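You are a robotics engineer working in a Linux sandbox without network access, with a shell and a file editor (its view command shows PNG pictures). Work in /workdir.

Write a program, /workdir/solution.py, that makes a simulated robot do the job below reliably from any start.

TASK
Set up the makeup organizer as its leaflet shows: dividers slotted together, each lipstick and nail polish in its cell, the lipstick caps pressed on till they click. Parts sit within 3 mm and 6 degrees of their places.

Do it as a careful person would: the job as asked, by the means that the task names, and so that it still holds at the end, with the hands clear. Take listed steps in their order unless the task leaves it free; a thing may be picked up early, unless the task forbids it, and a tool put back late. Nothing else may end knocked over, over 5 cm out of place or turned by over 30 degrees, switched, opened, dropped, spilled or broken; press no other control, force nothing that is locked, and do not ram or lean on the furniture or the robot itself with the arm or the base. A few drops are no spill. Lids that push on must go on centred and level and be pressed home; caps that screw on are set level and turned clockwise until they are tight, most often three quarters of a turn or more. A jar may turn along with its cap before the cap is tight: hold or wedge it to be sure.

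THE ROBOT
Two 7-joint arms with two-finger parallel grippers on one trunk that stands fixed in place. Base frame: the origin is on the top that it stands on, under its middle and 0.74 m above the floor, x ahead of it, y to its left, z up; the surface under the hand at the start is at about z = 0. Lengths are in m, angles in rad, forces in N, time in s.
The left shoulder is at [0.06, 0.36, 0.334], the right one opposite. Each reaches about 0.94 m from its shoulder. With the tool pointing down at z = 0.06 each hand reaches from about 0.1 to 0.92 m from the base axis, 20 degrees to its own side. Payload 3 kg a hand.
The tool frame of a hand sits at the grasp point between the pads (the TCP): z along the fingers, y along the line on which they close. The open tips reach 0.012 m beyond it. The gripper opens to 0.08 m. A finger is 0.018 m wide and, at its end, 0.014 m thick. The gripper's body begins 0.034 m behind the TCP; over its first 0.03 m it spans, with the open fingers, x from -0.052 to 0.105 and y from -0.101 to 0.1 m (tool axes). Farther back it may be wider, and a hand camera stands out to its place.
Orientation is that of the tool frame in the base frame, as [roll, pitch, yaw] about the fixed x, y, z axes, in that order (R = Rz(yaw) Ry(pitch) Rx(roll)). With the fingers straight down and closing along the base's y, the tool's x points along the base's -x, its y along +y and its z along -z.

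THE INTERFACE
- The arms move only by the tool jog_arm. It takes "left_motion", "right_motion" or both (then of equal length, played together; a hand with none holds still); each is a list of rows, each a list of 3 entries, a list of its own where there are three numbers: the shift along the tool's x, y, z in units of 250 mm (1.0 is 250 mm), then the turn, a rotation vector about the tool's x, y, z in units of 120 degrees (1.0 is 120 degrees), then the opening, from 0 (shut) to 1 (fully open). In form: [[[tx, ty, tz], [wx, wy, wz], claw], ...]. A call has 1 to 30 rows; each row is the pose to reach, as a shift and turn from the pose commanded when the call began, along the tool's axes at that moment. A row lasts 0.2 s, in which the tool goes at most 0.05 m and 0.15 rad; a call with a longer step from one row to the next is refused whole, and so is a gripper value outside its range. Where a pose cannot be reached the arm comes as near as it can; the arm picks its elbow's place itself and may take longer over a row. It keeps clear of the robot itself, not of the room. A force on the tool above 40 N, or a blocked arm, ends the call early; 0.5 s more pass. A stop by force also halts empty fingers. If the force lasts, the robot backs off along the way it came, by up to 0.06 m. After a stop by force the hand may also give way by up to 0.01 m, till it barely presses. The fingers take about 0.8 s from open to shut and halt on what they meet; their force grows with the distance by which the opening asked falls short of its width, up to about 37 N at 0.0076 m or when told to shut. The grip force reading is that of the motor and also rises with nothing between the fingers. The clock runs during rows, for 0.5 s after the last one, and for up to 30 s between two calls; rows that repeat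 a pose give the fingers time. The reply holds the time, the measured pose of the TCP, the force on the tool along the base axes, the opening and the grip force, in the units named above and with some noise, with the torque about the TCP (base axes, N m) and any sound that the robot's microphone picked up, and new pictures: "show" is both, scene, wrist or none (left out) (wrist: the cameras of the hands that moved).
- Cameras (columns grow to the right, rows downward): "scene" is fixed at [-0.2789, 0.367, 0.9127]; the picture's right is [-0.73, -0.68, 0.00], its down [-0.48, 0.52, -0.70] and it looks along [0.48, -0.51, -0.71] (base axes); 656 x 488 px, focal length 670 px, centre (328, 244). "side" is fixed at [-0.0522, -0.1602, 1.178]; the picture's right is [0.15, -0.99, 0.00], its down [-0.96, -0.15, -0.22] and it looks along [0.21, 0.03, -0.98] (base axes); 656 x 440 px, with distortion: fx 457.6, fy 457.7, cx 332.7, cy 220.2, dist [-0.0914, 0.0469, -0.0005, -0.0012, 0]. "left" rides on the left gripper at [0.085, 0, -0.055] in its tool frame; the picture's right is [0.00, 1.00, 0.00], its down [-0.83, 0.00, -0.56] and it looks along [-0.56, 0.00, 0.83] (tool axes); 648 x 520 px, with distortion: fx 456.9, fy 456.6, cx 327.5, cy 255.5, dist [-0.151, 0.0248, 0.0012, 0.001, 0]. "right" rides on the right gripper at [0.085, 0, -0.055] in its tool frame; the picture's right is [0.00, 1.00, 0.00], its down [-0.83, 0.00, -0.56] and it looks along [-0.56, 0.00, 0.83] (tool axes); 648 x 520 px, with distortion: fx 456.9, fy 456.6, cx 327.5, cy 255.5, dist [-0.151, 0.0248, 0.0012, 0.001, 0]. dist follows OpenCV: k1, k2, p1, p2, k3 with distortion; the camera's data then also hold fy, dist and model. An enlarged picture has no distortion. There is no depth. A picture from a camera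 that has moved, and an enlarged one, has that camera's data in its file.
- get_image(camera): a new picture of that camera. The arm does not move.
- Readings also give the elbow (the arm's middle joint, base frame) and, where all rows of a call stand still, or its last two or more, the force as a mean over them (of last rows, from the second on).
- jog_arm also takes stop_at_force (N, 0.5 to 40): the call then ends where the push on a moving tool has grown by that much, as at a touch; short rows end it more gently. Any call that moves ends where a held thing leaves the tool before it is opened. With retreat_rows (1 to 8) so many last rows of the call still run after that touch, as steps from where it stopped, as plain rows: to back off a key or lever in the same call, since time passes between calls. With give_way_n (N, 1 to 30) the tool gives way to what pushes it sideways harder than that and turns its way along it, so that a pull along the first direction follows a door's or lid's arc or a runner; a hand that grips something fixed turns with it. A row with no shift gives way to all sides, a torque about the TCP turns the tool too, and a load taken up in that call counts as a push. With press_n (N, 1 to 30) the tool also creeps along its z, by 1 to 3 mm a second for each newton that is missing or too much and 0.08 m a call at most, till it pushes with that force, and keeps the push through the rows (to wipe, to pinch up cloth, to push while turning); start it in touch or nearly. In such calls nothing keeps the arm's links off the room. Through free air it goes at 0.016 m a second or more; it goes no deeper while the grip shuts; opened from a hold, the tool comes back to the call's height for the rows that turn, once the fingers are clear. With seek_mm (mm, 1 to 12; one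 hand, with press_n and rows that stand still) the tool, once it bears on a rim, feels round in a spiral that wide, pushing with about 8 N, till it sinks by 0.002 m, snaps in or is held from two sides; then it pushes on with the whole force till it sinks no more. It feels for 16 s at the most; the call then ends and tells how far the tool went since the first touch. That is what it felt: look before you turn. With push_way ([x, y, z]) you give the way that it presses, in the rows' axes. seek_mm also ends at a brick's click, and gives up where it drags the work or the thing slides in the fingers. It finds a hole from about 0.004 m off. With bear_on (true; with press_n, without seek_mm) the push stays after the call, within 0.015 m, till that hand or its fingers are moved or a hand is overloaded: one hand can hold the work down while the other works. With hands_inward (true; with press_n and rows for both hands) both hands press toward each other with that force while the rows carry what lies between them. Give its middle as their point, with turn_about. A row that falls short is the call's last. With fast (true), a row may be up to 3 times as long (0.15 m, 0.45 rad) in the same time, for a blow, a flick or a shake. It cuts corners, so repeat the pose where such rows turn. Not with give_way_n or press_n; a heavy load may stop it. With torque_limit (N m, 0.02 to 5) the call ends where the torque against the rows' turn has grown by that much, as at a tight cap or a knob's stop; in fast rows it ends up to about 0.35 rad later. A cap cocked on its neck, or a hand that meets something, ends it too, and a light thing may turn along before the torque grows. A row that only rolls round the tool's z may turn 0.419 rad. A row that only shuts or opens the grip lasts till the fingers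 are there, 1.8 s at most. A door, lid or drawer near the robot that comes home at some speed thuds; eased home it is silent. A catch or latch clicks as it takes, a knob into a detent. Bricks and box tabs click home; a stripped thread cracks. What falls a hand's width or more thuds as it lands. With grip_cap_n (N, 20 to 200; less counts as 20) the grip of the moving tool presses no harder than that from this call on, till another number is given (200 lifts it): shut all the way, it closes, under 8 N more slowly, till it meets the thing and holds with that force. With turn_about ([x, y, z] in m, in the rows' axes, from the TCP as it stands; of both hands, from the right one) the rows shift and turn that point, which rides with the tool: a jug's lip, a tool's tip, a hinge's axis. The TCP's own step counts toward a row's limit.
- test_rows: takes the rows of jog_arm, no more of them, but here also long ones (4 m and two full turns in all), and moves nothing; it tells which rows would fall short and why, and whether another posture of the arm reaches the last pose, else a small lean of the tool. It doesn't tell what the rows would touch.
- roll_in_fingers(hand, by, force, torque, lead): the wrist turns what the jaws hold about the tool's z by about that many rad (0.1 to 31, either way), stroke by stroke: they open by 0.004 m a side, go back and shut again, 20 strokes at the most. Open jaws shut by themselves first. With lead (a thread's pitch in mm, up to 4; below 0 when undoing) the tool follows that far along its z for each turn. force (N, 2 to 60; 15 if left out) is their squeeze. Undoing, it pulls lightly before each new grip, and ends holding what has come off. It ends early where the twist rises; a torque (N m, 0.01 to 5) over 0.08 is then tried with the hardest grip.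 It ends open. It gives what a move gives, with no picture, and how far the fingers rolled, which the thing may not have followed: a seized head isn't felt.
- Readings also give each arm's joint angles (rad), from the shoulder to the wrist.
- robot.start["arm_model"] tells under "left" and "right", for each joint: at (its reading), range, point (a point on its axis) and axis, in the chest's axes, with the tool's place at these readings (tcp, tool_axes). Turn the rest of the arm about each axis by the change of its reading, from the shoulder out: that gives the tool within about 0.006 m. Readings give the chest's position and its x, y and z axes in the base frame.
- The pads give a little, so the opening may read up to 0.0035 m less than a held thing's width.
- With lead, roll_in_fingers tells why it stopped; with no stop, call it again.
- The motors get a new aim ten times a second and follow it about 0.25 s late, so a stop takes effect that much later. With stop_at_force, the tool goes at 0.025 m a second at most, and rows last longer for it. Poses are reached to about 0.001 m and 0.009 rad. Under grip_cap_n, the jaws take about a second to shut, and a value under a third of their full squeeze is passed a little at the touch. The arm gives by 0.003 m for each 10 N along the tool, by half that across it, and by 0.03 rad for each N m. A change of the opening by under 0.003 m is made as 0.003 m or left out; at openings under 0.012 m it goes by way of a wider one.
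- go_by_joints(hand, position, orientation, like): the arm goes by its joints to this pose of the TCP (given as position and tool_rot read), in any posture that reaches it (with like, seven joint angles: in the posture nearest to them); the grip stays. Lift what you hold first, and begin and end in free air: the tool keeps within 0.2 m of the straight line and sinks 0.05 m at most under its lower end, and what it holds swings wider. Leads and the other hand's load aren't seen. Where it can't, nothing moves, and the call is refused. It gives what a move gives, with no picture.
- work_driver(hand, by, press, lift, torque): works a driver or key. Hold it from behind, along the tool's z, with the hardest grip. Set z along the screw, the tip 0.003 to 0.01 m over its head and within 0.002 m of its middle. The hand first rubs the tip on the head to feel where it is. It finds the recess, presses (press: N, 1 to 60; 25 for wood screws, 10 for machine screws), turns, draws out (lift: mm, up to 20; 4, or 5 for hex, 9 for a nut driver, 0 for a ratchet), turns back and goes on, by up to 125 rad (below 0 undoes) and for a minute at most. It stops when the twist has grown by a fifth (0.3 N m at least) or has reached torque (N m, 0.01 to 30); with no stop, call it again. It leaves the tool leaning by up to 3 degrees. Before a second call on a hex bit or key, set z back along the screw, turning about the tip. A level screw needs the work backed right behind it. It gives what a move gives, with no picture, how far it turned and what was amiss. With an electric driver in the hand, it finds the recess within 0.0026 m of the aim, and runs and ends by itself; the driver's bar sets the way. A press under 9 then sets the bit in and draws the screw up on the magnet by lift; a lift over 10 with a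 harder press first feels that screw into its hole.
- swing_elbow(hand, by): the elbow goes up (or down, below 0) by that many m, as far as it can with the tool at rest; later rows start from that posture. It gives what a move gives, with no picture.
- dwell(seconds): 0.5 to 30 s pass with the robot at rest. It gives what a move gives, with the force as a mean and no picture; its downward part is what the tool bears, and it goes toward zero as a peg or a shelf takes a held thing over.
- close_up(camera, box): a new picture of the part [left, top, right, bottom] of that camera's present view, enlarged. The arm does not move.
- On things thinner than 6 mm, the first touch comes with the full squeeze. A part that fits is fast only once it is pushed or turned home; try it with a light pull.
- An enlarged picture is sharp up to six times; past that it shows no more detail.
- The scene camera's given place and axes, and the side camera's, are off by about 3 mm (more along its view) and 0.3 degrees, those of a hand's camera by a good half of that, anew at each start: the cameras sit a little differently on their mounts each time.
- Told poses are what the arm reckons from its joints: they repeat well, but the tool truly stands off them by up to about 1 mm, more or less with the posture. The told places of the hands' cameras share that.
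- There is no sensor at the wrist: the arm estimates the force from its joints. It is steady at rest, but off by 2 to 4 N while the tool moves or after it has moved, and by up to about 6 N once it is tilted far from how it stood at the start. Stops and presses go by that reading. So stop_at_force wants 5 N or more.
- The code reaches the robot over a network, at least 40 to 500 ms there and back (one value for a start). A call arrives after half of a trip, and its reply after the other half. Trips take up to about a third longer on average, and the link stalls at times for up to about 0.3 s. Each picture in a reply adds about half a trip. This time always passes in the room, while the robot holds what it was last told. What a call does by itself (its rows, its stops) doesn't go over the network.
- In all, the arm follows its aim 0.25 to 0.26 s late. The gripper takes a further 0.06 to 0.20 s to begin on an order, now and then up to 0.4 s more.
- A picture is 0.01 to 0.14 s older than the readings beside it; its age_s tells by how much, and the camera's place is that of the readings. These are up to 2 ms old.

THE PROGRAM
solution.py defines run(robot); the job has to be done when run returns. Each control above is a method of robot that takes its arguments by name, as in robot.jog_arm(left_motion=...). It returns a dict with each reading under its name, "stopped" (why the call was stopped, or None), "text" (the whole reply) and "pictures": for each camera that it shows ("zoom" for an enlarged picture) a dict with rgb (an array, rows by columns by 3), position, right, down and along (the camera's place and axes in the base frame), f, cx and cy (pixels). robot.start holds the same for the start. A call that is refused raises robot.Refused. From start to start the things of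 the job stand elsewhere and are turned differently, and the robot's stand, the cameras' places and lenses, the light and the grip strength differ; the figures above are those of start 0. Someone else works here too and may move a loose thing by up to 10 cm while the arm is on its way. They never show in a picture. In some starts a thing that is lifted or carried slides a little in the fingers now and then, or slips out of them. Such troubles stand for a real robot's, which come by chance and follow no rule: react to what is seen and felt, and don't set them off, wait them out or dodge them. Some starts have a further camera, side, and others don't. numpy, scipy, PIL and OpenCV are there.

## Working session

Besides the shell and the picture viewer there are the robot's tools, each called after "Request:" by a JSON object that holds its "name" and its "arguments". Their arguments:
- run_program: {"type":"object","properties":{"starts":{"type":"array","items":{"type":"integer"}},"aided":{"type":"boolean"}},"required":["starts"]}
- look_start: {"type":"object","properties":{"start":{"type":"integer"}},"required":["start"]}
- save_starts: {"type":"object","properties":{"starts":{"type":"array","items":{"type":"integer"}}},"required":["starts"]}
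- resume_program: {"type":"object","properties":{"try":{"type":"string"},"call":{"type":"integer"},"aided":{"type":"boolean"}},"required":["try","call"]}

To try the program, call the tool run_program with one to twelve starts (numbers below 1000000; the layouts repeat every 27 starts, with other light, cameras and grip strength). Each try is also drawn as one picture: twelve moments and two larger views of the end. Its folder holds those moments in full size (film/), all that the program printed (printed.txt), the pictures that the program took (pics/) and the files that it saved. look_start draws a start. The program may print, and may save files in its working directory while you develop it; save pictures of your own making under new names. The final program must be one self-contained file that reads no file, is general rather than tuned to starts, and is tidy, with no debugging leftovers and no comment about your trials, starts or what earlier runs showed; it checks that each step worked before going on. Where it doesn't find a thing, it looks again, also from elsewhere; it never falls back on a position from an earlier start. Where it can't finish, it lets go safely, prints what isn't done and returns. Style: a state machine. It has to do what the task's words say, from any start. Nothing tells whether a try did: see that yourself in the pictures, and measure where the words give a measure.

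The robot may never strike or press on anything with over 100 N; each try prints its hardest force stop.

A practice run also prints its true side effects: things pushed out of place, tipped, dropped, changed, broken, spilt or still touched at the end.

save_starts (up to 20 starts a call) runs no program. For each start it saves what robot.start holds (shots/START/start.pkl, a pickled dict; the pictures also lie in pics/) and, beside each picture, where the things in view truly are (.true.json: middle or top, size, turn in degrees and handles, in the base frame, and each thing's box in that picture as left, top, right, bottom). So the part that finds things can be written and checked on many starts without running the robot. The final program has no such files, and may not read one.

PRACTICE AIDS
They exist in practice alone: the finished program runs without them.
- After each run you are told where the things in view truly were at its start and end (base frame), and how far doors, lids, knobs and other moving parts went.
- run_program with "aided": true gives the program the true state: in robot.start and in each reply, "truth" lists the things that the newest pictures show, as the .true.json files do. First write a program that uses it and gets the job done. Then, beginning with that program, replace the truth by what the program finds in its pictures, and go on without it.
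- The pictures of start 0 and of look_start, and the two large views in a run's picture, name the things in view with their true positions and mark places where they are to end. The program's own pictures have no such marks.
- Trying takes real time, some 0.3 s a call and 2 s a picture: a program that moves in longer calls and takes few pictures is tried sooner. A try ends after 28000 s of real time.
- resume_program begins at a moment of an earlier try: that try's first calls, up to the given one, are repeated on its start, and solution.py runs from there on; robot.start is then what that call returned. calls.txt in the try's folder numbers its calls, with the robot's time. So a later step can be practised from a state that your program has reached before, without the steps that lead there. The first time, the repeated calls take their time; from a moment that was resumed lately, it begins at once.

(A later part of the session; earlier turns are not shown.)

```bash
cd /workdir/dev; ./lg 026_start37 60 100 | head -30; echo; ./lg 026_start40 0 300 'LOST|FOUND|>>|APPR|CARRY|leaflet' | head -30; cat src/e_see.py
```

```text
74 cal left 7 0.39 [0.4 1.9 -3.8](-0.15 0.01 -0.16)
CHOOSE #74 [125s]
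APPROACH #74 [125s] long divider right tilt 0
#75 130.5 jog r p[375.2 -684.9 349.4] F[0.5, 0.4, 1.6] gap 21.8/0
83 fit rack s=0.79 d[3.7 -0.9 0.9](0.0)
83 fit long divider s=0.29 d[-0.3 -0.7 0.2](-0.3) vs [-111.2 45.5 0.2] tilt 0/0
83 LOST long divider
83 >> setback: the long divider is not where it was
RECOVER #83 [145s]
CHOOSE #83 [145s]
SEARCH #83 [145s]

APPROACH #62 [121s] long divider right tilt 0
CARRY #81 [158s]
95 >> inserted long divider left 0.6
APPROACH #103 [207s] short divider left tilt 12
CARRY #120 [240s]
132 >> inserted short divider left -0.1
APPROACH #140 [274s] short divider left tilt 12
CARRY #153 [298s]
165 >> inserted short divider left 0.1
APPROACH #173 [331s] short divider left tilt 12
CARRY #186 [353s]
198 >> inserted short divider left 0.6
APPROACH #206 [386s] red lipstick left tilt 0
CARRY #220 [421s]
233 >> inserted red lipstick left -0.3
APPROACH #238 [450s] pink lipstick right tilt 34
249 LOST leaflet
CARRY #255 [495s]
257 >> setback: no way to put down the pink lipstick
261 >> setback: not found: leaflet
263 >> setback: not found: leaflet
265 >> setback: not found: leaflet
265 >> setback: not found: leaflet
265 >> setback: not found: leaflet
265 >> setback: not found: leaflet
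265 >> setback: not found: leaflet
265 >> setback: not found: leaflet
265 >> setback: not found: leaflet
265 >> setback: not found: leaflet
265 >> setback: not found: leaflet


# ---------------------------------------------------------------- pictures

# The hue in degrees, the saturation and the brightness of each material, all against the green mat.
PALETTE = {
    RED: ((-10, 10), (0.3, 9), (-9, 9)),
    PINK: ((14, 35), (0.3, 1.2), (-1.3, 9)),
    ORANGE: ((-55, -15), (0.36, 9), (-1.5, 9)),
    PURPLE: ((41, 76), (0.2, 9), (-9, 9)),
    GOLD: ((-84, -55), (0.3, 9), (-9, 9)),
    BLACK: ((-200, 200), (-9, 0.55), (-9, -0.85)),
    WOOD: ((-50, -14), (0.26, 0.95), (-9, 0.3)),
    DARK_WOOD: ((-35, 20), (0.15, 0.5), (-9, -0.25)),
    WHITE: ((-15, 50), (0.055, 0.25), (-0.75, 9)),
    LABEL: ((8, 36), (0.15, 0.55), (-9, -0.4))}
# A finger's tip and its root: from and to where they reach out from the pad and along the tool, and half their width.
FINGER_PARTS = np.array([(0, 16, -8, 10.6, 8.8), (4, 28, -40, -6, 11.5)]) * MM


def between(values, bounds, softness):
    return np.clip(np.minimum(values - bounds[0], bounds[1] - values) / softness + 0.5, 0, 1)


def sample(image, pixels, method=cv2.INTER_LINEAR):
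    """The values of an image at pixels; beyond its edges they are zero."""
    flat = np.clip(pixels.reshape(-1, 2), -10, 2000).astype(np.float32)
    padded = np.zeros((math.ceil(len(flat) / 1024) * 1024 or 1024, 2), np.float32)
    padded[:len(flat)] = flat
    values = cv2.remap(image, padded.reshape(-1, 1024, 2), None, method, borderMode=cv2.BORDER_CONSTANT)
    return values.reshape(len(padded), -1)[:len(flat)].reshape(pixels.shape[:-1] + image.shape[2:])


class View:
    """A picture from a hand's camera.

    The camera's place is reckoned from the tool's, so that what it sees and where the hand goes agree.
    For each pixel, `free` tells how far the sight is not blocked by the robot itself.
    """

    FAR = 20.0

    def __init__(self, data, arm, robot_balls):
        self.arm, self.tool = arm, arm.pose
        self.focal = np.array([data["f"], data.get("fy") or data["f"]])
        self.centre = np.array([data["cx"], data["cy"]])
        self.distortion = np.zeros(5) if data.get("dist") is None else np.array(data["dist"], float)
        smooth = cv2.GaussianBlur(np.ascontiguousarray(data["rgb"]).astype(np.float32), (0, 0), 0.7) + 8
        light = smooth.mean(2, keepdims=True)
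        self.tones = np.sqrt(np.concatenate([light, 9 * smooth * 80 / light], 2))
        self.size = np.array(smooth.shape[1::-1])
        self.free = np.full(smooth.shape[:2], self.FAR, np.float32)
        self.hide_balls(robot_balls)
        self.hide_fingers(arm.gap, 3 * MM if arm.load is None else 0)
        cv2.rectangle(self.free, (0, 0), self.size - 1, 0, 5)
        self.shares = self.sort_colours(np.log(smooth))

    def mat_tint(self, tints):
        """The mat's colour in this picture. A camera learns it from the table just in front of the robot."""
        rows, columns = np.nonzero(self.free[::6, ::6] == self.FAR)
        few = tints[6 * rows, 6 * columns]
        if self.arm.mat_tint is None:
            ground = self.at_height(6 * np.column_stack([columns, rows]), 0)
            self.arm.mat_tint = np.median(few[(abs(ground[:, X] - 0.27) < 0.17) & (abs(ground[:, Y]) < 0.6)], 0)
        green = few[norm(few[:, :2] - self.arm.mat_tint[:2]) < 0.04]
        return np.median(green, 0) if len(green) > 200 else self.arm.mat_tint

    def sort_colours(self, logs):
        """For each material, from 0 to 255, whether a pixel has its colour."""
        tints = np.dstack([logs[..., 0] - logs[..., 1], logs[..., 2] - logs[..., 1], logs.mean(2)])
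        red, blue, light = cv2.split(tints - self.mat_tint(tints))
        hue, saturation = np.degrees(np.arctan2(blue, red)), np.hypot(red, blue)
        shares = {material: between(hue, hues, 5) * between(saturation, strengths, 0.04) * between(light, lights, 0.2)
                  for material, (hues, strengths, lights) in PALETTE.items()}
        shares[MAT] = between(saturation, (-9, 0.05), 0.03) * between(light, (-1.1, 9), 0.3)
        return {material: (255 * share).astype(np.uint8) for material, share in shares.items()}

    def share(self, material, pixels):
        return sample(self.shares[material], pixels) / np.float32(255)

    def over_mat(self):
        """Which pixels lie within the convex hull of the mat and show nothing of the robot."""
        clear = self.free == self.FAR
        green = cv2.erode(((self.shares[MAT] > 200) & clear).astype(np.uint8), np.ones((5, 5)))
        _, labels, stats, _ = cv2.connectedComponentsWithStats(green)
        hull = ((stats[:, cv2.CC_STAT_AREA] > 1500)[labels] & (green > 0)).astype(np.uint8)
        if hull.any():
            cv2.fillConvexPoly(hull, cv2.convexHull(cv2.findNonZero(hull)), 1)
        return clear & (hull > 0)

    def is_free(self, pixels, distances):
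        return sample(self.free, pixels, cv2.INTER_NEAREST) > distances

    def shows(self, points):
        points = np.atleast_2d(points)
        return self.is_free(self.project(points), norm(points - self.eye))

    @property
    def pose(self):
        return self.tool @ CAMERA_MOUNT @ self.arm.mount_error

    @property
    def eye(self):
        return self.pose[:3, 3]

    def project(self, points):
        pose = self.pose
        local = (points - pose[:3, 3]) @ pose[:3, :3]
        flat = local[..., :2] / np.maximum(local[..., 2:], 1e-3)
        x, y = flat[..., 0], flat[..., 1]
        k1, k2, p1, p2, k3 = self.distortion
        square = x * x + y * y
        held = np.minimum(square, 1.5)
        scale = 1 + held * (k1 + held * (k2 + held * k3))
        bent = np.stack([x * scale + 2 * p1 * x * y + p2 * (square + 2 * x * x),
                         y * scale + p1 * (square + 2 * y * y) + 2 * p2 * x * y], -1)
        return np.where((square < 4)[..., None], bent, 10 * flat) * self.focal + self.centre

    def rays(self, pixels):
        flat = ((np.asarray(pixels, float) - self.centre) / self.focal).reshape(-1, 1, 2)
        if self.distortion.any() and len(flat):
            flat = cv2.undistortPointsIter(flat, np.eye(3), self.distortion, None, None, (1, 8, 0))
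        return unit(np.column_stack([flat[:, 0], np.ones(len(flat))])) @ self.pose[:3, :3].T

    def at_height(self, pixels, height):
        rays = self.rays(pixels)
        return self.eye + rays * ((height - self.eye[Z]) / np.minimum(rays[:, Z], -1e-3))[:, None]

    def pixel_size(self, point):
        return norm(point - self.eye) / self.focal[0]

    def hide(self, points, distance=0.0):
        outline = cv2.convexHull(np.clip(self.project(points), -5000, 5000).round().astype(np.int32))
        cv2.fillConvexPoly(self.free, outline, distance)

    def hide_balls(self, balls):
        pose = self.pose
        rim = rot(Z, np.arange(10) * math.pi / 5)[..., X] @ pose[:3, :3].T
        balls = balls[(balls[:, :3] - pose[:3, 3]) @ pose[:3, Z] > balls[:, 3] + 0.03]
        distances = norm(balls[:, :3] - pose[:3, 3]) - balls[:, 3]
        for k in np.argsort(-distances):
            self.hide(balls[k, :3] + rim * balls[k, 3] * 1.1, distances[k])

    def hide_fingers(self, gap, margin):
        for side, (inner, outer, low, high, half) in itertools.product((-1, 1), FINGER_PARTS):
            box = [(-half - margin, side * (gap / 2 + inner - margin), low - margin),
                   (half + margin, side * (gap / 2 + outer + margin), high + margin)]
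            self.hide(apply(self.tool, box_corners(np.array([box]))))


COARSE_PIXEL, SWELLING = 0.22 * MM, 0.12 * MM


class Outline:
    """The edges of a thing that a view shows, each with how the picture changes across it."""

    STEP = 0.5

    def __init__(self, thing, view, others, reach):
        self.view = view
        eye = view.eye
        pixel = view.pixel_size(thing.middle)
        points, directions, insets = thing.shape.edges(apply(inverse(thing.pose), eye),
                                                       max(4 * pixel, thing.shape.radius / 50))
        placed = apply(thing.pose, points)
        pixels = view.project(placed)
        along = view.project(apply(thing.pose, points + 1e-4 * directions)) - pixels
        keep = view.shows(placed) & (norm(along) > 0.25e-4 / pixel)
        points, placed, pixels, along = (points + insets)[keep], placed[keep], pixels[keep], along[keep]
        things, normals = [thing] + others, unit(along)[:, ::-1] * (1, -1)
        visible = cast_all(things, eye, unit(placed - eye))[0] > norm(placed - eye) - 0.4 * MM
        (depth, material, face), (depth_after, material_after, face_after) = (
            cast_all(things, eye, view.rays(pixels + side * 0.2 * normals)) for side in (-1, 1))
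        steps_back = abs(depth - depth_after) > 2 * MM
        keep = visible & ((material != material_after) | (face != face_after) | steps_back)
        self.points, self.normals = points[keep], normals[keep]
        self.pixels = view.project(apply(thing.pose, self.points))
        self.swelling = (np.sign(depth_after - depth) * steps_back)[keep] / pixel
        self.trust = min(1, pixel / COARSE_PIXEL) ** 3 / 4
        self.leeway = max(0.75, 0.18 * MM / pixel)
        self.offsets = np.arange(-round(reach) - 2, round(reach) + 2.1, self.STEP)
        self.strength = self.edge_strength(norm(placed[keep] - eye))

    def edge_strength(self, distances):
        along = self.normals[:, ::-1] * (1, -1)
        steps = np.concatenate([self.offsets[:1] - self.STEP, self.offsets, self.offsets[-1:] + self.STEP])
        line = self.pixels[:, None] + steps[:, None] * self.normals[:, None]
        tones = sum(sample(self.view.tones, line + k * along[:, None]) for k in (-1.5, 0, 1.5)) / 3
        change = norm(tones[:, 2:] - tones[:, :-2]) * self.view.is_free(line[:, 1:-1], distances[:, None])
        return change ** 2 / (change.max(1, keepdims=True) ** 2 + 0.35 ** 2)

    def travel(self, pose):
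        """How far each point lies along its normal with the thing at another pose, in pixels."""
        return ((self.view.project(apply(pose, self.points)) - self.pixels) * self.normals).sum(1)

    def pull(self, travel, width):
        """For each point, the way to the edge near it and how much that edge counts."""
        away = self.offsets - travel[:, None]
        weights = self.strength ** 1.5 * np.exp(-0.5 * (away / width) ** 2)
        total = weights.sum(1) + 1e-9
        return (weights * away).sum(1) / total, total / (total + 0.3)

    def support(self, travel):
        """For each point, from 0 to 1, whether the picture has an edge right there."""
        return (self.strength * (abs(self.offsets - travel[:, None]) <= self.leeway)).max(1)


def fit_edges(thing, views, others, spread, frame=None, reach=2.5 * MM):
    """Move a thing till its edges lie on those in the views, and tell the share of them that do.

    The spread says how far it may be off along and about the frame's axes. A seventh number lets the whole outline
    swell or shrink a little, so that its blur is not taken for distance. The thing keeps how sure the six are.
    """
    frame = shift(*thing.middle) if frame is None else frame
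    start = inverse(frame) @ thing.pose
    spread, twist = np.append(spread, SWELLING), np.zeros(6)
    pixel = min(view.pixel_size(thing.middle) for view in views)
    for search in (max(reach / pixel, 3), 3):
        outlines = [Outline(thing, view, others, search * pixel / view.pixel_size(thing.middle)) for view in views]
        outlines = [outline for outline in outlines if len(outline.points) > 5]
        if not outlines:
            return 0.0
        nudged = [frame @ twist_pose(twist + step) @ start for step in 1e-5 * np.eye(6)]
        slopes = [np.column_stack([outline.travel(pose) / 1e-5 for pose in nudged] + [outline.swelling])
                  for outline in outlines]
        change = np.zeros(7)
        for width in np.repeat(np.geomspace(search / 2, 1.0, 6), 3):
            information, push = np.diag(spread ** -2), -(np.append(twist, 0) + change) / spread ** 2
            for outline, slope in zip(outlines, slopes):
                way, weight = outline.pull(slope @ change, width)
                weighted = slope.T * weight * outline.trust
                information += weighted @ slope
                push += weighted @ way
            change += np.linalg.solve(information, push) * min(2.0, 1 + 1 / width ** 2)
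        twist += change[:6]
        thing.pose = frame @ twist_pose(twist) @ start
    thing.covariance = np.linalg.inv(information)[:6, :6]
    support = np.concatenate([outline.support(slope @ change) for outline, slope in zip(outlines, slopes)])
    upright = np.concatenate([abs(outline.normals[:, X]) > 0.7 for outline in outlines])
    weights = np.where(upright, *(min(1, 16 / max(1, these.sum())) for these in (upright, ~upright)))
    return support @ weights / max(8, weights.sum())


class Likeness:
    """How much better a view's colours agree with a thing than with what lies behind it."""

    def __init__(self, thing, view, others, grid):
        self.view, self.main = view, thing.shape.materials[0]
        eye, middle = view.eye, thing.middle
        sideways = unit(np.cross(middle - eye, (0.8, 0.6, 0)))
        steps = np.linspace(-1.2, 1.2, grid) * thing.shape.radius
        points = middle + steps[:, None, None] * sideways + steps[:, None] * unit(np.cross(middle - eye, sideways))
        rays = unit(points - eye).reshape(-1, 3)
        depth, materials, _ = thing.cast(eye, rays)
        inside = np.isfinite(depth)
        around = cv2.erode(np.minimum(depth, 9).reshape(grid, grid), np.ones((grid // 20 * 2 + 1,) * 2)).ravel()
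        keep = around < 9
        rays, inside, materials = rays[keep], inside[keep], materials[keep]
        depth = np.where(inside, depth[keep], around[keep])
        depth_behind, behind, _ = cast_all(others, eye, rays)
        stands_out = (behind != materials) & ~((behind == DARK_WOOD) & (materials == WOOD))
        keep = np.where(inside, (depth < depth_behind + 1 * MM) & stands_out, behind == MAT)
        self.whole = max(1, inside.sum())
        self.points = (eye + rays * depth[:, None])[keep]
        self.materials, self.behind = np.where(inside, materials, -1)[keep], behind[keep]

    def scores(self, shifts=np.zeros((1, 3))):
        """For each shift of the thing, the evidence for it and the most that there could be."""
        view = self.view
        points = self.points + shifts[:, None]
        pixels = view.project(points)
        shown = view.is_free(pixels, norm(points - view.eye))
        evidence = np.zeros(shown.shape)
        for material, behind in set(zip(self.materials, self.behind)):
            these = (self.materials == material) & (self.behind == behind)
            if material < 0:
                evidence[:, these] = -view.share(self.main, pixels[:, these])
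            else:
                own = view.share(material, pixels[:, these])
                bare = np.maximum(view.share(MAT, pixels[:, these]), view.share(behind, pixels[:, these]))
                evidence[:, these] = 0.1 + 0.9 * own - 1.1 * (1 - own) * bare
        return (evidence * shown).sum(1), shown[:, self.materials >= 0].sum(1)


def judge(thing, views, others):
    """How well the views agree with a thing, from -1 to 1, and how many whole sights of it they add up to."""
    evidence = possible = sights = 0
    for view in views:
        likeness = Likeness(thing, view, others, 51)
        scores, most = likeness.scores(shift_grid(2.5 * view.pixel_size(thing.middle), 1))
        best = scores.argmax()
        evidence, possible, sights = evidence + scores[best], possible + most[best], sights + most[best] / likeness.whole
    return evidence / max(1, possible), sights


def shift_grid(reach, count):
    steps = np.linspace(-reach, reach, 2 * count + 1)
    return np.array([(x, y, 0) for x in steps for y in steps])


def match_colours(thing, views, others, poses, shifts, grid=41):
    """Put a thing at the best of these poses, each tried with all the shifts."""
    best = (-np.inf, thing.pose)
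    for thing.pose in poses:
        scores = sum(Likeness(thing, view, others, grid).scores(shifts)[0] for view in views) - norm(shifts)
        if scores.max() > best[0]:
            best = (scores.max(), shift(*shifts[scores.argmax()]) @ thing.pose)
    thing.pose = best[1]
```

```bash
cd /workdir/dev; wc -l src/*.py; cat src/h_job.py
```

```text
   111 src/a_geom.py
   382 src/b_arm.py
   129 src/c_drive.py
   283 src/d_things.py
   309 src/e_see.py
   282 src/f_find.py
   338 src/g_plan.py
   478 src/h_job.py
  2312 total


# ---------------------------------------------------------------- the job

OVERVIEW = [(0.4, 0.22), (0.15, -0.04), (0.45, -0.1), (0.3, -0.3), (0.2, -0.56), (0.55, -0.55)]
SEARCH_GRID = np.array([(x, y) for x in (0.1, 0.33, 0.56) for y in (-0.7, -0.42, -0.14, 0.14, 0.42)])
CALIBRATION_VIEWS = [(0.17, 0, 0), (0.33, 34, 90), (0.2, 60, 180), (0.2, -12, 270), (0.3, 62, 0), (0.17, 34, 180),
                     (0.3, -8, 90)]
FAST, SLOW, CREEP = 15 * MM, 3 * MM, 1 * MM
ENTRY, LONG_SLIDE = 34 * MM, 8 * MM
NUDGES = np.array([(0, 0), (1, 0), (-1, 0), (0, 1), (0, -1), (2, 0), (-2, 0)])
TRAY_HALVES = [[(x, -0.044, 0), (x + 0.09, 0.044, 0.06)] for x in (-0.09, 0)]
MOST_SETBACKS, MOST_REPEATS, MOST_PICKS = 60, 12, 10


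def is_large(change):
    return norm(change[:3]) > 15 * MM or norm(change[3:]) > 12 * DEG


class Job:
    """A state machine: each state is a method that does one step and returns the next state."""

    def __init__(self, robot):
        self.table = Table()
        self.driver = Driver(robot, self.table)
        self.room = self.driver.room
        self.places = leaflet_places(self.table)
        self.place = self.arm = self.grasp = self.target = self.view = None
        self.setbacks, self.picks, self.examinations = (collections.Counter() for _ in range(3))
        self.troubles = (Setback, robot.Refused)
        self.misses = 0
        self.inspected = False

    def run(self):
        state = self.survey
        while state:
            try:
                state = state()
            except self.troubles as setback:
                print("setback:", setback)
                self.setbacks[str(setback)] += 1
                hopeless = self.setbacks.total() > MOST_SETBACKS or self.setbacks[str(setback)] > MOST_REPEATS
                state = self.give_up if hopeless else self.recover

    # ---- looking

    def planner(self):
        return Planner(self.room, self.driver.shunned)

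    def look(self, arm):
        self.view = self.driver.picture(arm)
        self.table.update([self.view])
        return self.view

    def view_of(self, point, distance, arms, pitches=(34, 22, 46, 10), yaws=CIRCLE[::2]):
        """Bring a camera to look at a point and take a picture, or return None."""
        balls, options = self.room.obstacles(), []
        for rank, pitch in enumerate(pitches):
            for arm, yaw in itertools.product(arms, yaws):
                pose = viewing_pose(point, distance, yaw, pitch * DEG)
                if min(self.room.hand_gap(pose, FULL_OPENING, balls), self.room.hand_height(pose, 0) - 0.04) > 0.02:
                    found = self.room.best_posture(arm, [pose], shun=self.driver.shunned)
                    if found:
                        options.append((found[0] + 0.3 * rank + 0.1 * abs(found[1] - arm.joints).max(), arm, found[1]))
            if any(option[0] < 0.3 * rank + 0.6 for option in options):
                break
        for _, arm, joints in sorted(options, key=lambda option: option[0])[:3]:
            if self.driver.try_to_bring(arm, joints):
                return self.driver.picture(arm)
        return None

    def survey(self):
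        left, right = self.driver.arms
        for arm in self.driver.arms:
            self.driver.jog(arm, above(arm.aim, max(0, 0.35 - arm.pose[Z, 3])))
        views = [self.view_of((x, y, 0), 0.46, [left if y > -0.2 else right]) for x, y in OVERVIEW]
        views = [view for view in views if view]
        self.table.update(views)
        self.table.find_wall(views)
        return self.choose

    def calibrate(self):
        tray = self.table.tray
        arm = next(arm for arm in self.driver.arms[::-1] if not arm.calibrated)
        views = [self.view_of(tray.middle, distance, [arm], (pitch, (pitch + 34) / 2),
                              heading(tray.pose[:3, X]) + np.radians([yaw, yaw - 35, yaw + 35]))
                 for distance, pitch, yaw in CALIBRATION_VIEWS]
        views = [view for view in views if view]
        self.table.find_front(views)
        arm.calibrated = calibrate(arm, views, self.table) < 1.8 * MM
        if not arm.calibrated:
            arm.mount_error = np.eye(4)
            self.table.update(views[-1:])
            raise Setback("the views of the tray disagree")
        return self.choose

    def search(self):
        """Look for what is lost, near where it was first, and each time from other places and with other turns."""
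        random = np.random.default_rng(self.setbacks.total())
        near = [thing.last_seen[:2, 3] for thing in self.table.lost() if thing.last_seen is not None]
        spots = sorted(SEARCH_GRID + random.uniform(-0.06, 0.06, SEARCH_GRID.shape),
                       key=lambda spot: norm(spot - (near[0] if near else OVERVIEW[2])))
        for x, y in near + spots:
            view = self.view_of((x, y, 0), 0.42, self.driver.arms, yaws=random.choice(CIRCLE, 7, replace=False))
            if view:
                self.table.update([view])
            if not self.table.lost():
                return self.choose
        raise Setback("not found: " + ", ".join(thing.name for thing in self.table.lost()))

    def examine(self):
        """Look at one end of a cap, to learn which is the open one. Where that fails twice, move it into the open."""
        cap = self.unexamined_caps()[0]
        self.examinations[cap] += 1
        if self.examinations[cap] > 2:
            del self.examinations[cap]
            planner = self.planner()
            pick = planner.relay_pick([cap], None) or planner.clearing_pick([cap])
            if pick:
                return self.begin(pick, None)
            cap.lose()
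            raise Setback("a cap can be neither seen nor taken")
        view = self.view_of(cap.middle, 0.19, self.driver.arms, (-4, 6, -14),
                            heading(cap.pose[:3, Z]) + np.radians([0, 180, 25, -25, 155, -155]))
        if view:
            self.table.update([view])
            if self.confirm(cap, [view]):
                self.table.find_mouth(cap, view)
            if cap.examined:
                del self.examinations[cap]
            else:
                self.driver.shunned.append((view.arm.name, view.arm.joints))
        return self.choose

    def unexamined_caps(self):
        return [part for part in self.table.parts if part.kind == CAP and not part.examined]

    def confirm(self, thing, views):
        """Measure a resting thing. Tells whether the views show it; it is lost if they show that it is not there."""
        table, believed = self.table, thing.pose
        if believed is not None:
            if table.measure(thing, views) > FAIR_FIT:
                return True
            likeness, sights = table.settle(thing, views, 6 * MM)
            if likeness > FAIR_LIKENESS and sights > 0.15:
                return True
            thing.pose = believed
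            if judge(thing, views, table.known(thing))[1] < 0.3:
                return False
            thing.lose()
        raise Setback("the %s is not where it was" % thing.name)

    def look_closely(self, arm, thing):
        """Measure a resting thing, after what it rests on, from where the hand is. Tells whether it was seen."""
        view = self.look(arm)
        if thing.base is not None:
            self.confirm(thing.base, [view])
        return self.confirm(thing, [view]) and self.confirm(thing, [self.driver.close_up(view, thing.skin)])

    def look_at_load(self, view):
        arm = view.arm
        self.table.measure_held(arm.load, self.driver.close_up(view, arm.load.skin))

    # ---- one part

    def choose(self):
        table = self.table
        if table.lost():
            return self.search
        if not all(arm.calibrated for arm in self.driver.arms):
            return self.calibrate
        self.place = place = next((place for place in self.places if not place.is_done()), None)
        if self.arm and self.arm.load:
            self.place = place if place and self.arm.load in place.parts else None
            return self.carry
        if self.unchecked_dividers():
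            return self.check_seating
        for self.place in self.places:
            if self.place.kind == CAP and self.place.occupant():
                return self.press
        self.place, placed = place, [other.occupant() for other in self.places]
        if not self.inspected and (place is None or any(part not in placed for part in table.riders(table.tray))):
            return self.inspect
        if place is None:
            return self.finish
        if place.kind == CAP and self.unexamined_caps():
            return self.examine
        things = [part for part in place.parts if part in table.parts and part not in placed]
        return self.begin(*self.next_pick(things, place))

    def begin(self, pick, place):
        if self.picks[pick.grasp.thing] >= MOST_PICKS:
            raise Setback("the %s has been taken too often" % pick.grasp.thing.name)
        self.arm, self.grasp, self.target, self.place = pick.reach.arm, pick.grasp, pick.reach, place
        return self.approach

    def next_pick(self, things, place):
        """What to take next, and the place that it is for: None if it only has to be moved aside."""
        planner = self.planner()
        pick = place.kind not in (LONG, SHORT) and planner.early_pick(self.places, things)
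        if pick and self.picks[pick.grasp.thing] < 3:
            return pick, None
        pick = planner.direct_pick(things, place) or planner.relay_pick(things, place)
        if pick:
            return pick, place
        pick = planner.clearing_pick(things)
        if pick:
            return pick, None
        self.driver.shunned.clear()
        self.inspected = False
        raise Setback("no way to take the " + things[0].name)

    def approach(self):
        """Come down to the part in two stages, and aim anew at each."""
        driver, table, arm, grasp, thing = self.driver, self.table, self.arm, self.grasp, self.grasp.thing
        grip = inverse(thing.pose) @ grasp.pose
        driver.set_opening(arm, grasp.opening)
        driver.bring(arm, self.target.joints)
        pose, low = grasp.pose, thing.balls()[:, Z].max() + 12 * MM - self.room.hand_height(grasp.pose, 0)
        for height in (min(max(low, 35 * MM), HOVER), None):
            if not self.look_closely(arm, thing) and not height:
                driver.shunned.append((arm.name, self.target.joints))
                raise Setback("the %s could not be seen" % thing.name)
            for other in table.known(table.leaflet, thing):
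                if height and other.base is None and norm(other.middle - thing.middle) < 0.1:
                    table.measure(other, showing(other, [self.view]))
            change, pose = twist_between(pose, thing.pose @ grip), thing.pose @ grip
            if (is_large(change) or (thing.kind == CAP and self.place and not thing.examined)
                    or self.room.hand_gap(pose, grasp.opening, self.room.obstacles()) < 1.2 * MM):
                raise Setback("things near the %s have moved" % thing.name)
            driver.jog(arm, above(pose, arm.aim[Z, 3] - pose[Z, 3], self.target.way), FAST)
            if height and not driver.feel(arm, above(pose, height, self.target.way), SLOW, 12):
                driver.shunned.append((arm.name, self.target.joints))
                raise Setback("the hand met something above the " + thing.name)
        self.grasp = grasp._replace(pose=pose)
        return self.take

    def take(self):
        driver, arm, grasp, thing = self.driver, self.arm, self.grasp, self.grasp.thing
        if not driver.feel(arm, grasp.pose, SLOW, 12):
            driver.shunned.append((arm.name, self.target.joints))
            raise Setback("the hand met something on its way to the " + thing.name)
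        driver.set_opening(arm, 0)
        if not max(grasp.width - 4.5 * MM, 0.6 * MM) < arm.gap < grasp.width + 2 * MM:
            driver.set_opening(arm, grasp.opening)
            raise Setback("the fingers did not close on the " + thing.name)
        miss = twist_between(arm.pose, grasp.pose)
        thing.base, thing.examined = arm, thing.examined and not thing.is_divider
        thing.local = thing.hold = twist_pose(miss * (1, 0, 1, 0, 1, 0)) @ grasp.hold
        arm.load, arm.held_gap, self.misses, self.inspected = thing, arm.gap, 0, False
        self.picks[thing] += 1
        self.rise(arm)
        return self.carry

    def rise(self, arm):
        start, way = arm.aim, self.target.way if self.target and self.target.arm is arm else UP
        self.driver.jog(arm, above(start, 30 * MM, way), SLOW)
        self.driver.jog(arm, above(start, HOVER, way), FAST)

    def carry(self):
        arm, place, thing = self.arm, self.place, self.arm.load
        self.look_at_load(self.driver.picture(arm))
        is_loose = norm((thing.hold - self.grasp.hold)[:3, 3]) > LONG_SLIDE and not thing.is_divider
        planner, grasp = self.planner(), self.grasp._replace(hold=thing.hold)
        self.target = place and self.misses < len(NUDGES) and not is_loose and planner.put_in(arm, grasp, place)
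        state = self.insert if self.target else self.set_down
        self.target = (self.target or (not is_loose and planner.put_aside(arm, grasp, place)[1])
                       or planner.put_as_taken(arm, grasp))
        if self.target is None:
            raise Setback("no way to put down the " + thing.name)
        self.driver.bring(arm, self.target.joints)
        return state

    def aim_at_place(self, views):
        """Measure the held thing and its place in more pictures. Gives the tool pose at which it is in place."""
        place, thing, tray = self.place, self.arm.load, self.table.tray
        is_close = bool(views)
        views.append(self.look(self.arm))
        self.confirm(tray, views)
        if is_close:
            foot = apply(place.nearest_pose(thing), thing.shape.skin[thing.shape.skin[:, Z] < 20 * MM])
            views.append(self.driver.close_up(views[-1], np.concatenate([thing.skin, foot])))
            self.table.measure_held(thing, views[-1])
        else:
            self.look_at_load(views[-1])
        if not self.confirm(place.lipstick or tray, views) and is_close:
            raise Setback("the place of the %s could not be seen" % thing.name)
        seat = place.nearest_pose(thing) @ inverse(thing.local)
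        if is_large(twist_between(self.target.pose, above(seat, place.release_height))):
            raise Setback("the place of the %s has moved" % thing.name)
        return seat

    def slot_entry(self, seat):
        """Tool poses that dip one end of the long divider into its slot, lay it against the wall, and level it."""
        thing = self.arm.load
        end = np.sign(thing.local[X, X]) * thing.shape.bounds[1, X]
        corner = seat @ thing.local @ shift(x=end)
        return [corner @ shift(x=np.sign(end) * outward * MM, z=height * MM) @ turn(Y, rise * MM / (2 * end))
                @ shift(x=-end) @ inverse(thing.local)
                for outward, height, rise in ((-1.5, 30, 8), (-1.5, 18, 8), (1.5, 18, 8), (1.5, 18, 0))]

    def insert(self):
        driver, arm, place, thing, views = self.driver, self.arm, self.place, self.arm.load, []
        seat = self.aim_at_place(views)
        driver.jog(arm, above(seat, arm.aim[Z, 3] - seat[Z, 3]), FAST)
        self.misses += 1
        if not driver.feel(arm, above(seat, ENTRY), SLOW, 12):
            raise Setback("the %s met something above the tray" % thing.name)
        seat = self.aim_at_place(views)
        forward = unit(seat[:3, X] * (1, 1, 0))
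        along, across = NUDGES[(self.misses - 1) % len(NUDGES)] * (0.8 if thing.is_divider else 1.5) * MM
        seat = shift(*along * forward + across * np.cross(UP, forward)) @ seat
        if thing.is_divider:
            self.slot_in(seat)
        else:
            driver.feel(arm, above(seat, ENTRY - 2 * MM), CREEP, 8)
            self.sink(seat, place.release_height or -2.5 * MM, 8)
        goal = place.nearest_pose(thing)
        left = thing.middle[Z] - apply(goal, thing.shape.middle)[Z]
        print("inserted", thing.name, "left %.1f" % (left * 1e3))
        if (left > (CAP_LOOSE + 2.5 * MM if thing.kind == CAP else 8 * MM)
                or place.miss(thing)[1] > TOLERANCE[place.kind][1]):
            raise Setback("the %s did not go in" % thing.name)
        self.let_go(self.table.tray, goal if thing.is_divider or thing.kind == CAP else above(thing.pose, -left))
        return self.check

    def sink(self, seat, height, force):
        """Lower the hand gently from where it is aimed to a height over its seat. Tells whether it got there."""
        aim = self.arm.aim
        return self.driver.feel(self.arm, above(aim, seat[Z, 3] + height - aim[Z, 3]), CREEP, force)

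    def slot_in(self, seat):
        """Lower a divider into its slots, and push it home if it sticks near the bottom."""
        arm = self.arm
        entry = self.slot_entry(seat) if arm.load.kind == LONG else [above(seat, ENTRY - 2 * MM)]
        if all(self.driver.feel(arm, pose, CREEP, 8) for pose in entry):
            self.sink(seat, -2.5 * MM, 8)
            if 1 * MM < arm.pose[Z, 3] - seat[Z, 3] < 10 * MM:
                self.sink(seat, -5 * MM, 22)

    def set_down(self):
        arm, thing = self.arm, self.arm.load
        self.look_at_load(self.look(arm))
        pose = self.target.pose
        drop = (pose @ thing.local)[Z, 3] + thing.shape.lowest((pose @ thing.local)[:3, :3])
        pose = above(pose, -drop)
        self.driver.feel(arm, above(pose, 6 * MM), SLOW, 12)
        self.driver.feel(arm, above(pose, -1.5 * MM), CREEP, 6)
        self.let_go(None, thing.pose)
        return self.check

    def let_go(self, base, pose):
        arm = self.arm
        arm.load.put_on(base, pose)
        arm.load = None
        self.driver.set_opening(arm, self.grasp.width + RELEASE_PLAY)
        self.rise(arm)

    def check(self):
        self.look_closely(self.arm, self.grasp.thing)
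        return self.choose

    def check_seating(self):
        """Look at a divider from the side, since a hand sees it edge on and so cannot tell how deep it sits."""
        divider, tray = self.unchecked_dividers()[0], self.table.tray
        view = self.view_of(divider.middle, 0.2, self.driver.arms, (-4, 6, -12),
                            heading(divider.pose[:3, X]) + np.radians([90, -90, 70, -70, 110, -110, 50, -50, 130, -130]))
        if view is None:
            raise Setback("no way to look at the " + divider.name)
        self.table.update([view])
        if self.confirm(tray, [view]):
            views = [self.driver.close_up(view, np.concatenate([divider.skin, divider.skin + 0.02 * UP]))]
            if self.table.measure_seating(divider, divider.pose, views) > FAIR_FIT:
                divider.examined = True
                return self.choose
        self.driver.shunned.append((view.arm.name, view.arm.joints))
        raise Setback("the %s could not be seen in its slots" % divider.name)

    def unchecked_dividers(self):
        return [part for part in self.table.riders(self.table.tray) if part.is_divider and not part.examined]

    def press(self):
        """Press a cap that sits loosely on its lipstick home with the shut fingers."""
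        driver, place = self.driver, self.place
        cap = place.occupant()
        top = apply(place.poses()[0], (0, 0, cap.shape.bounds[1, Z]))
        reach = self.planner().press(cap, top, self.arm)
        if reach is None:
            driver.shunned.clear()
            raise Setback("no way to press the " + place.name)
        arm = self.arm = reach.arm
        self.inspected = False
        driver.set_opening(arm, 0)
        driver.bring(arm, reach.joints)
        self.look_closely(arm, cap)
        pose = shift(*(cap.middle - top)[:2]) @ reach.pose
        if is_large(twist_between(reach.pose, pose)):
            raise Setback("the %s has moved" % place.name)
        driver.jog(arm, above(pose, HOVER), FAST)
        clicked = driver.feel(arm, above(pose, 14 * MM), SLOW, 12) and self.push_home(pose)
        print("pressed", (arm.pose[Z, 3] - pose[Z, 3]) * 1e3, clicked)
        self.rise(arm)
        if not clicked:
            raise Setback("the %s did not click" % place.name)
        self.table.parts.remove(cap)
        place.lipstick.become(CAPPED)
        self.look_closely(arm, place.lipstick)
        return self.choose

    def push_home(self, pose):
        """Push down harder step by step, and keep the fingers from drifting sideways. Tells whether it clicked."""
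        driver, arm = self.driver, self.arm
        idle = arm.force[Z]
        self.sink(pose, -2 * MM, 5)
        clicked = False
        while arm.aim[Z, 3] > pose[Z, 3] - 14 * MM:
            clicked |= "snap" in driver.reply["text"]
            if arm.force[Z] - idle > (10 if clicked else 31):
                break
            drift = arm.pose[:2, 3] - pose[:2, 3]
            if not driver.jog(arm, shift(*-0.6 * drift, -1.2 * MM) @ arm.aim, pause=1):
                break
        return clicked or "snap" in driver.reply["text"]

    def inspect(self):
        """Measure all that is in the tray from two sides."""
        tray, sightings = self.table.tray, collections.defaultdict(list)
        for side in (math.pi / 2, -math.pi / 2):
            view = self.view_of(tray.middle, 0.22, self.driver.arms, (16, 26, 34),
                                heading(tray.pose[:3, X]) + side + np.radians([0, -25, 25, -50, 50]))
            if view is None:
                continue
            self.table.update([view])
            self.confirm(tray, [view])
            views = [self.driver.close_up(view, apply(tray.pose, box_corners(np.array([half]))))
                     for half in TRAY_HALVES]
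            self.confirm(tray, [view] + views)
            for part in self.table.riders(tray):
                if self.confirm(part, showing(part, views)):
                    sightings[part].append(part.local[:3, 3])
        if not sightings:
            raise Setback("the tray could not be seen")
        for part, places in sightings.items():
            part.local = make_pose(np.mean(places, 0), part.local[:3, :3])
        self.inspected = True
        return self.choose

    def recover(self):
        for arm in self.driver.arms:
            if self.room.hand_height(arm.pose, arm.opening) < 0.09:
                self.rise(arm)
        return self.choose

    def give_up(self):
        """Put down what is held: on an open place if there is a way to one, else right under the hand."""
        arm, self.place = self.arm, None
        with contextlib.suppress(*self.troubles):
            if arm and arm.load:
                self.carry()
                self.set_down()
        with contextlib.suppress(*self.troubles):
            if arm and arm.load:
                self.driver.feel(arm, above(arm.aim, -arm.aim[Z, 3]), SLOW, 6)
                self.let_go(None, arm.load.pose)
            self.recover()
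        return self.finish

    def finish(self):
        for arm in self.driver.arms:
            with contextlib.suppress(*self.troubles):
                self.driver.park(arm)
        for place in self.places:
            if not place.is_done():
                print("not done:", place.name)


def run(robot):
    Job(robot).run()
```

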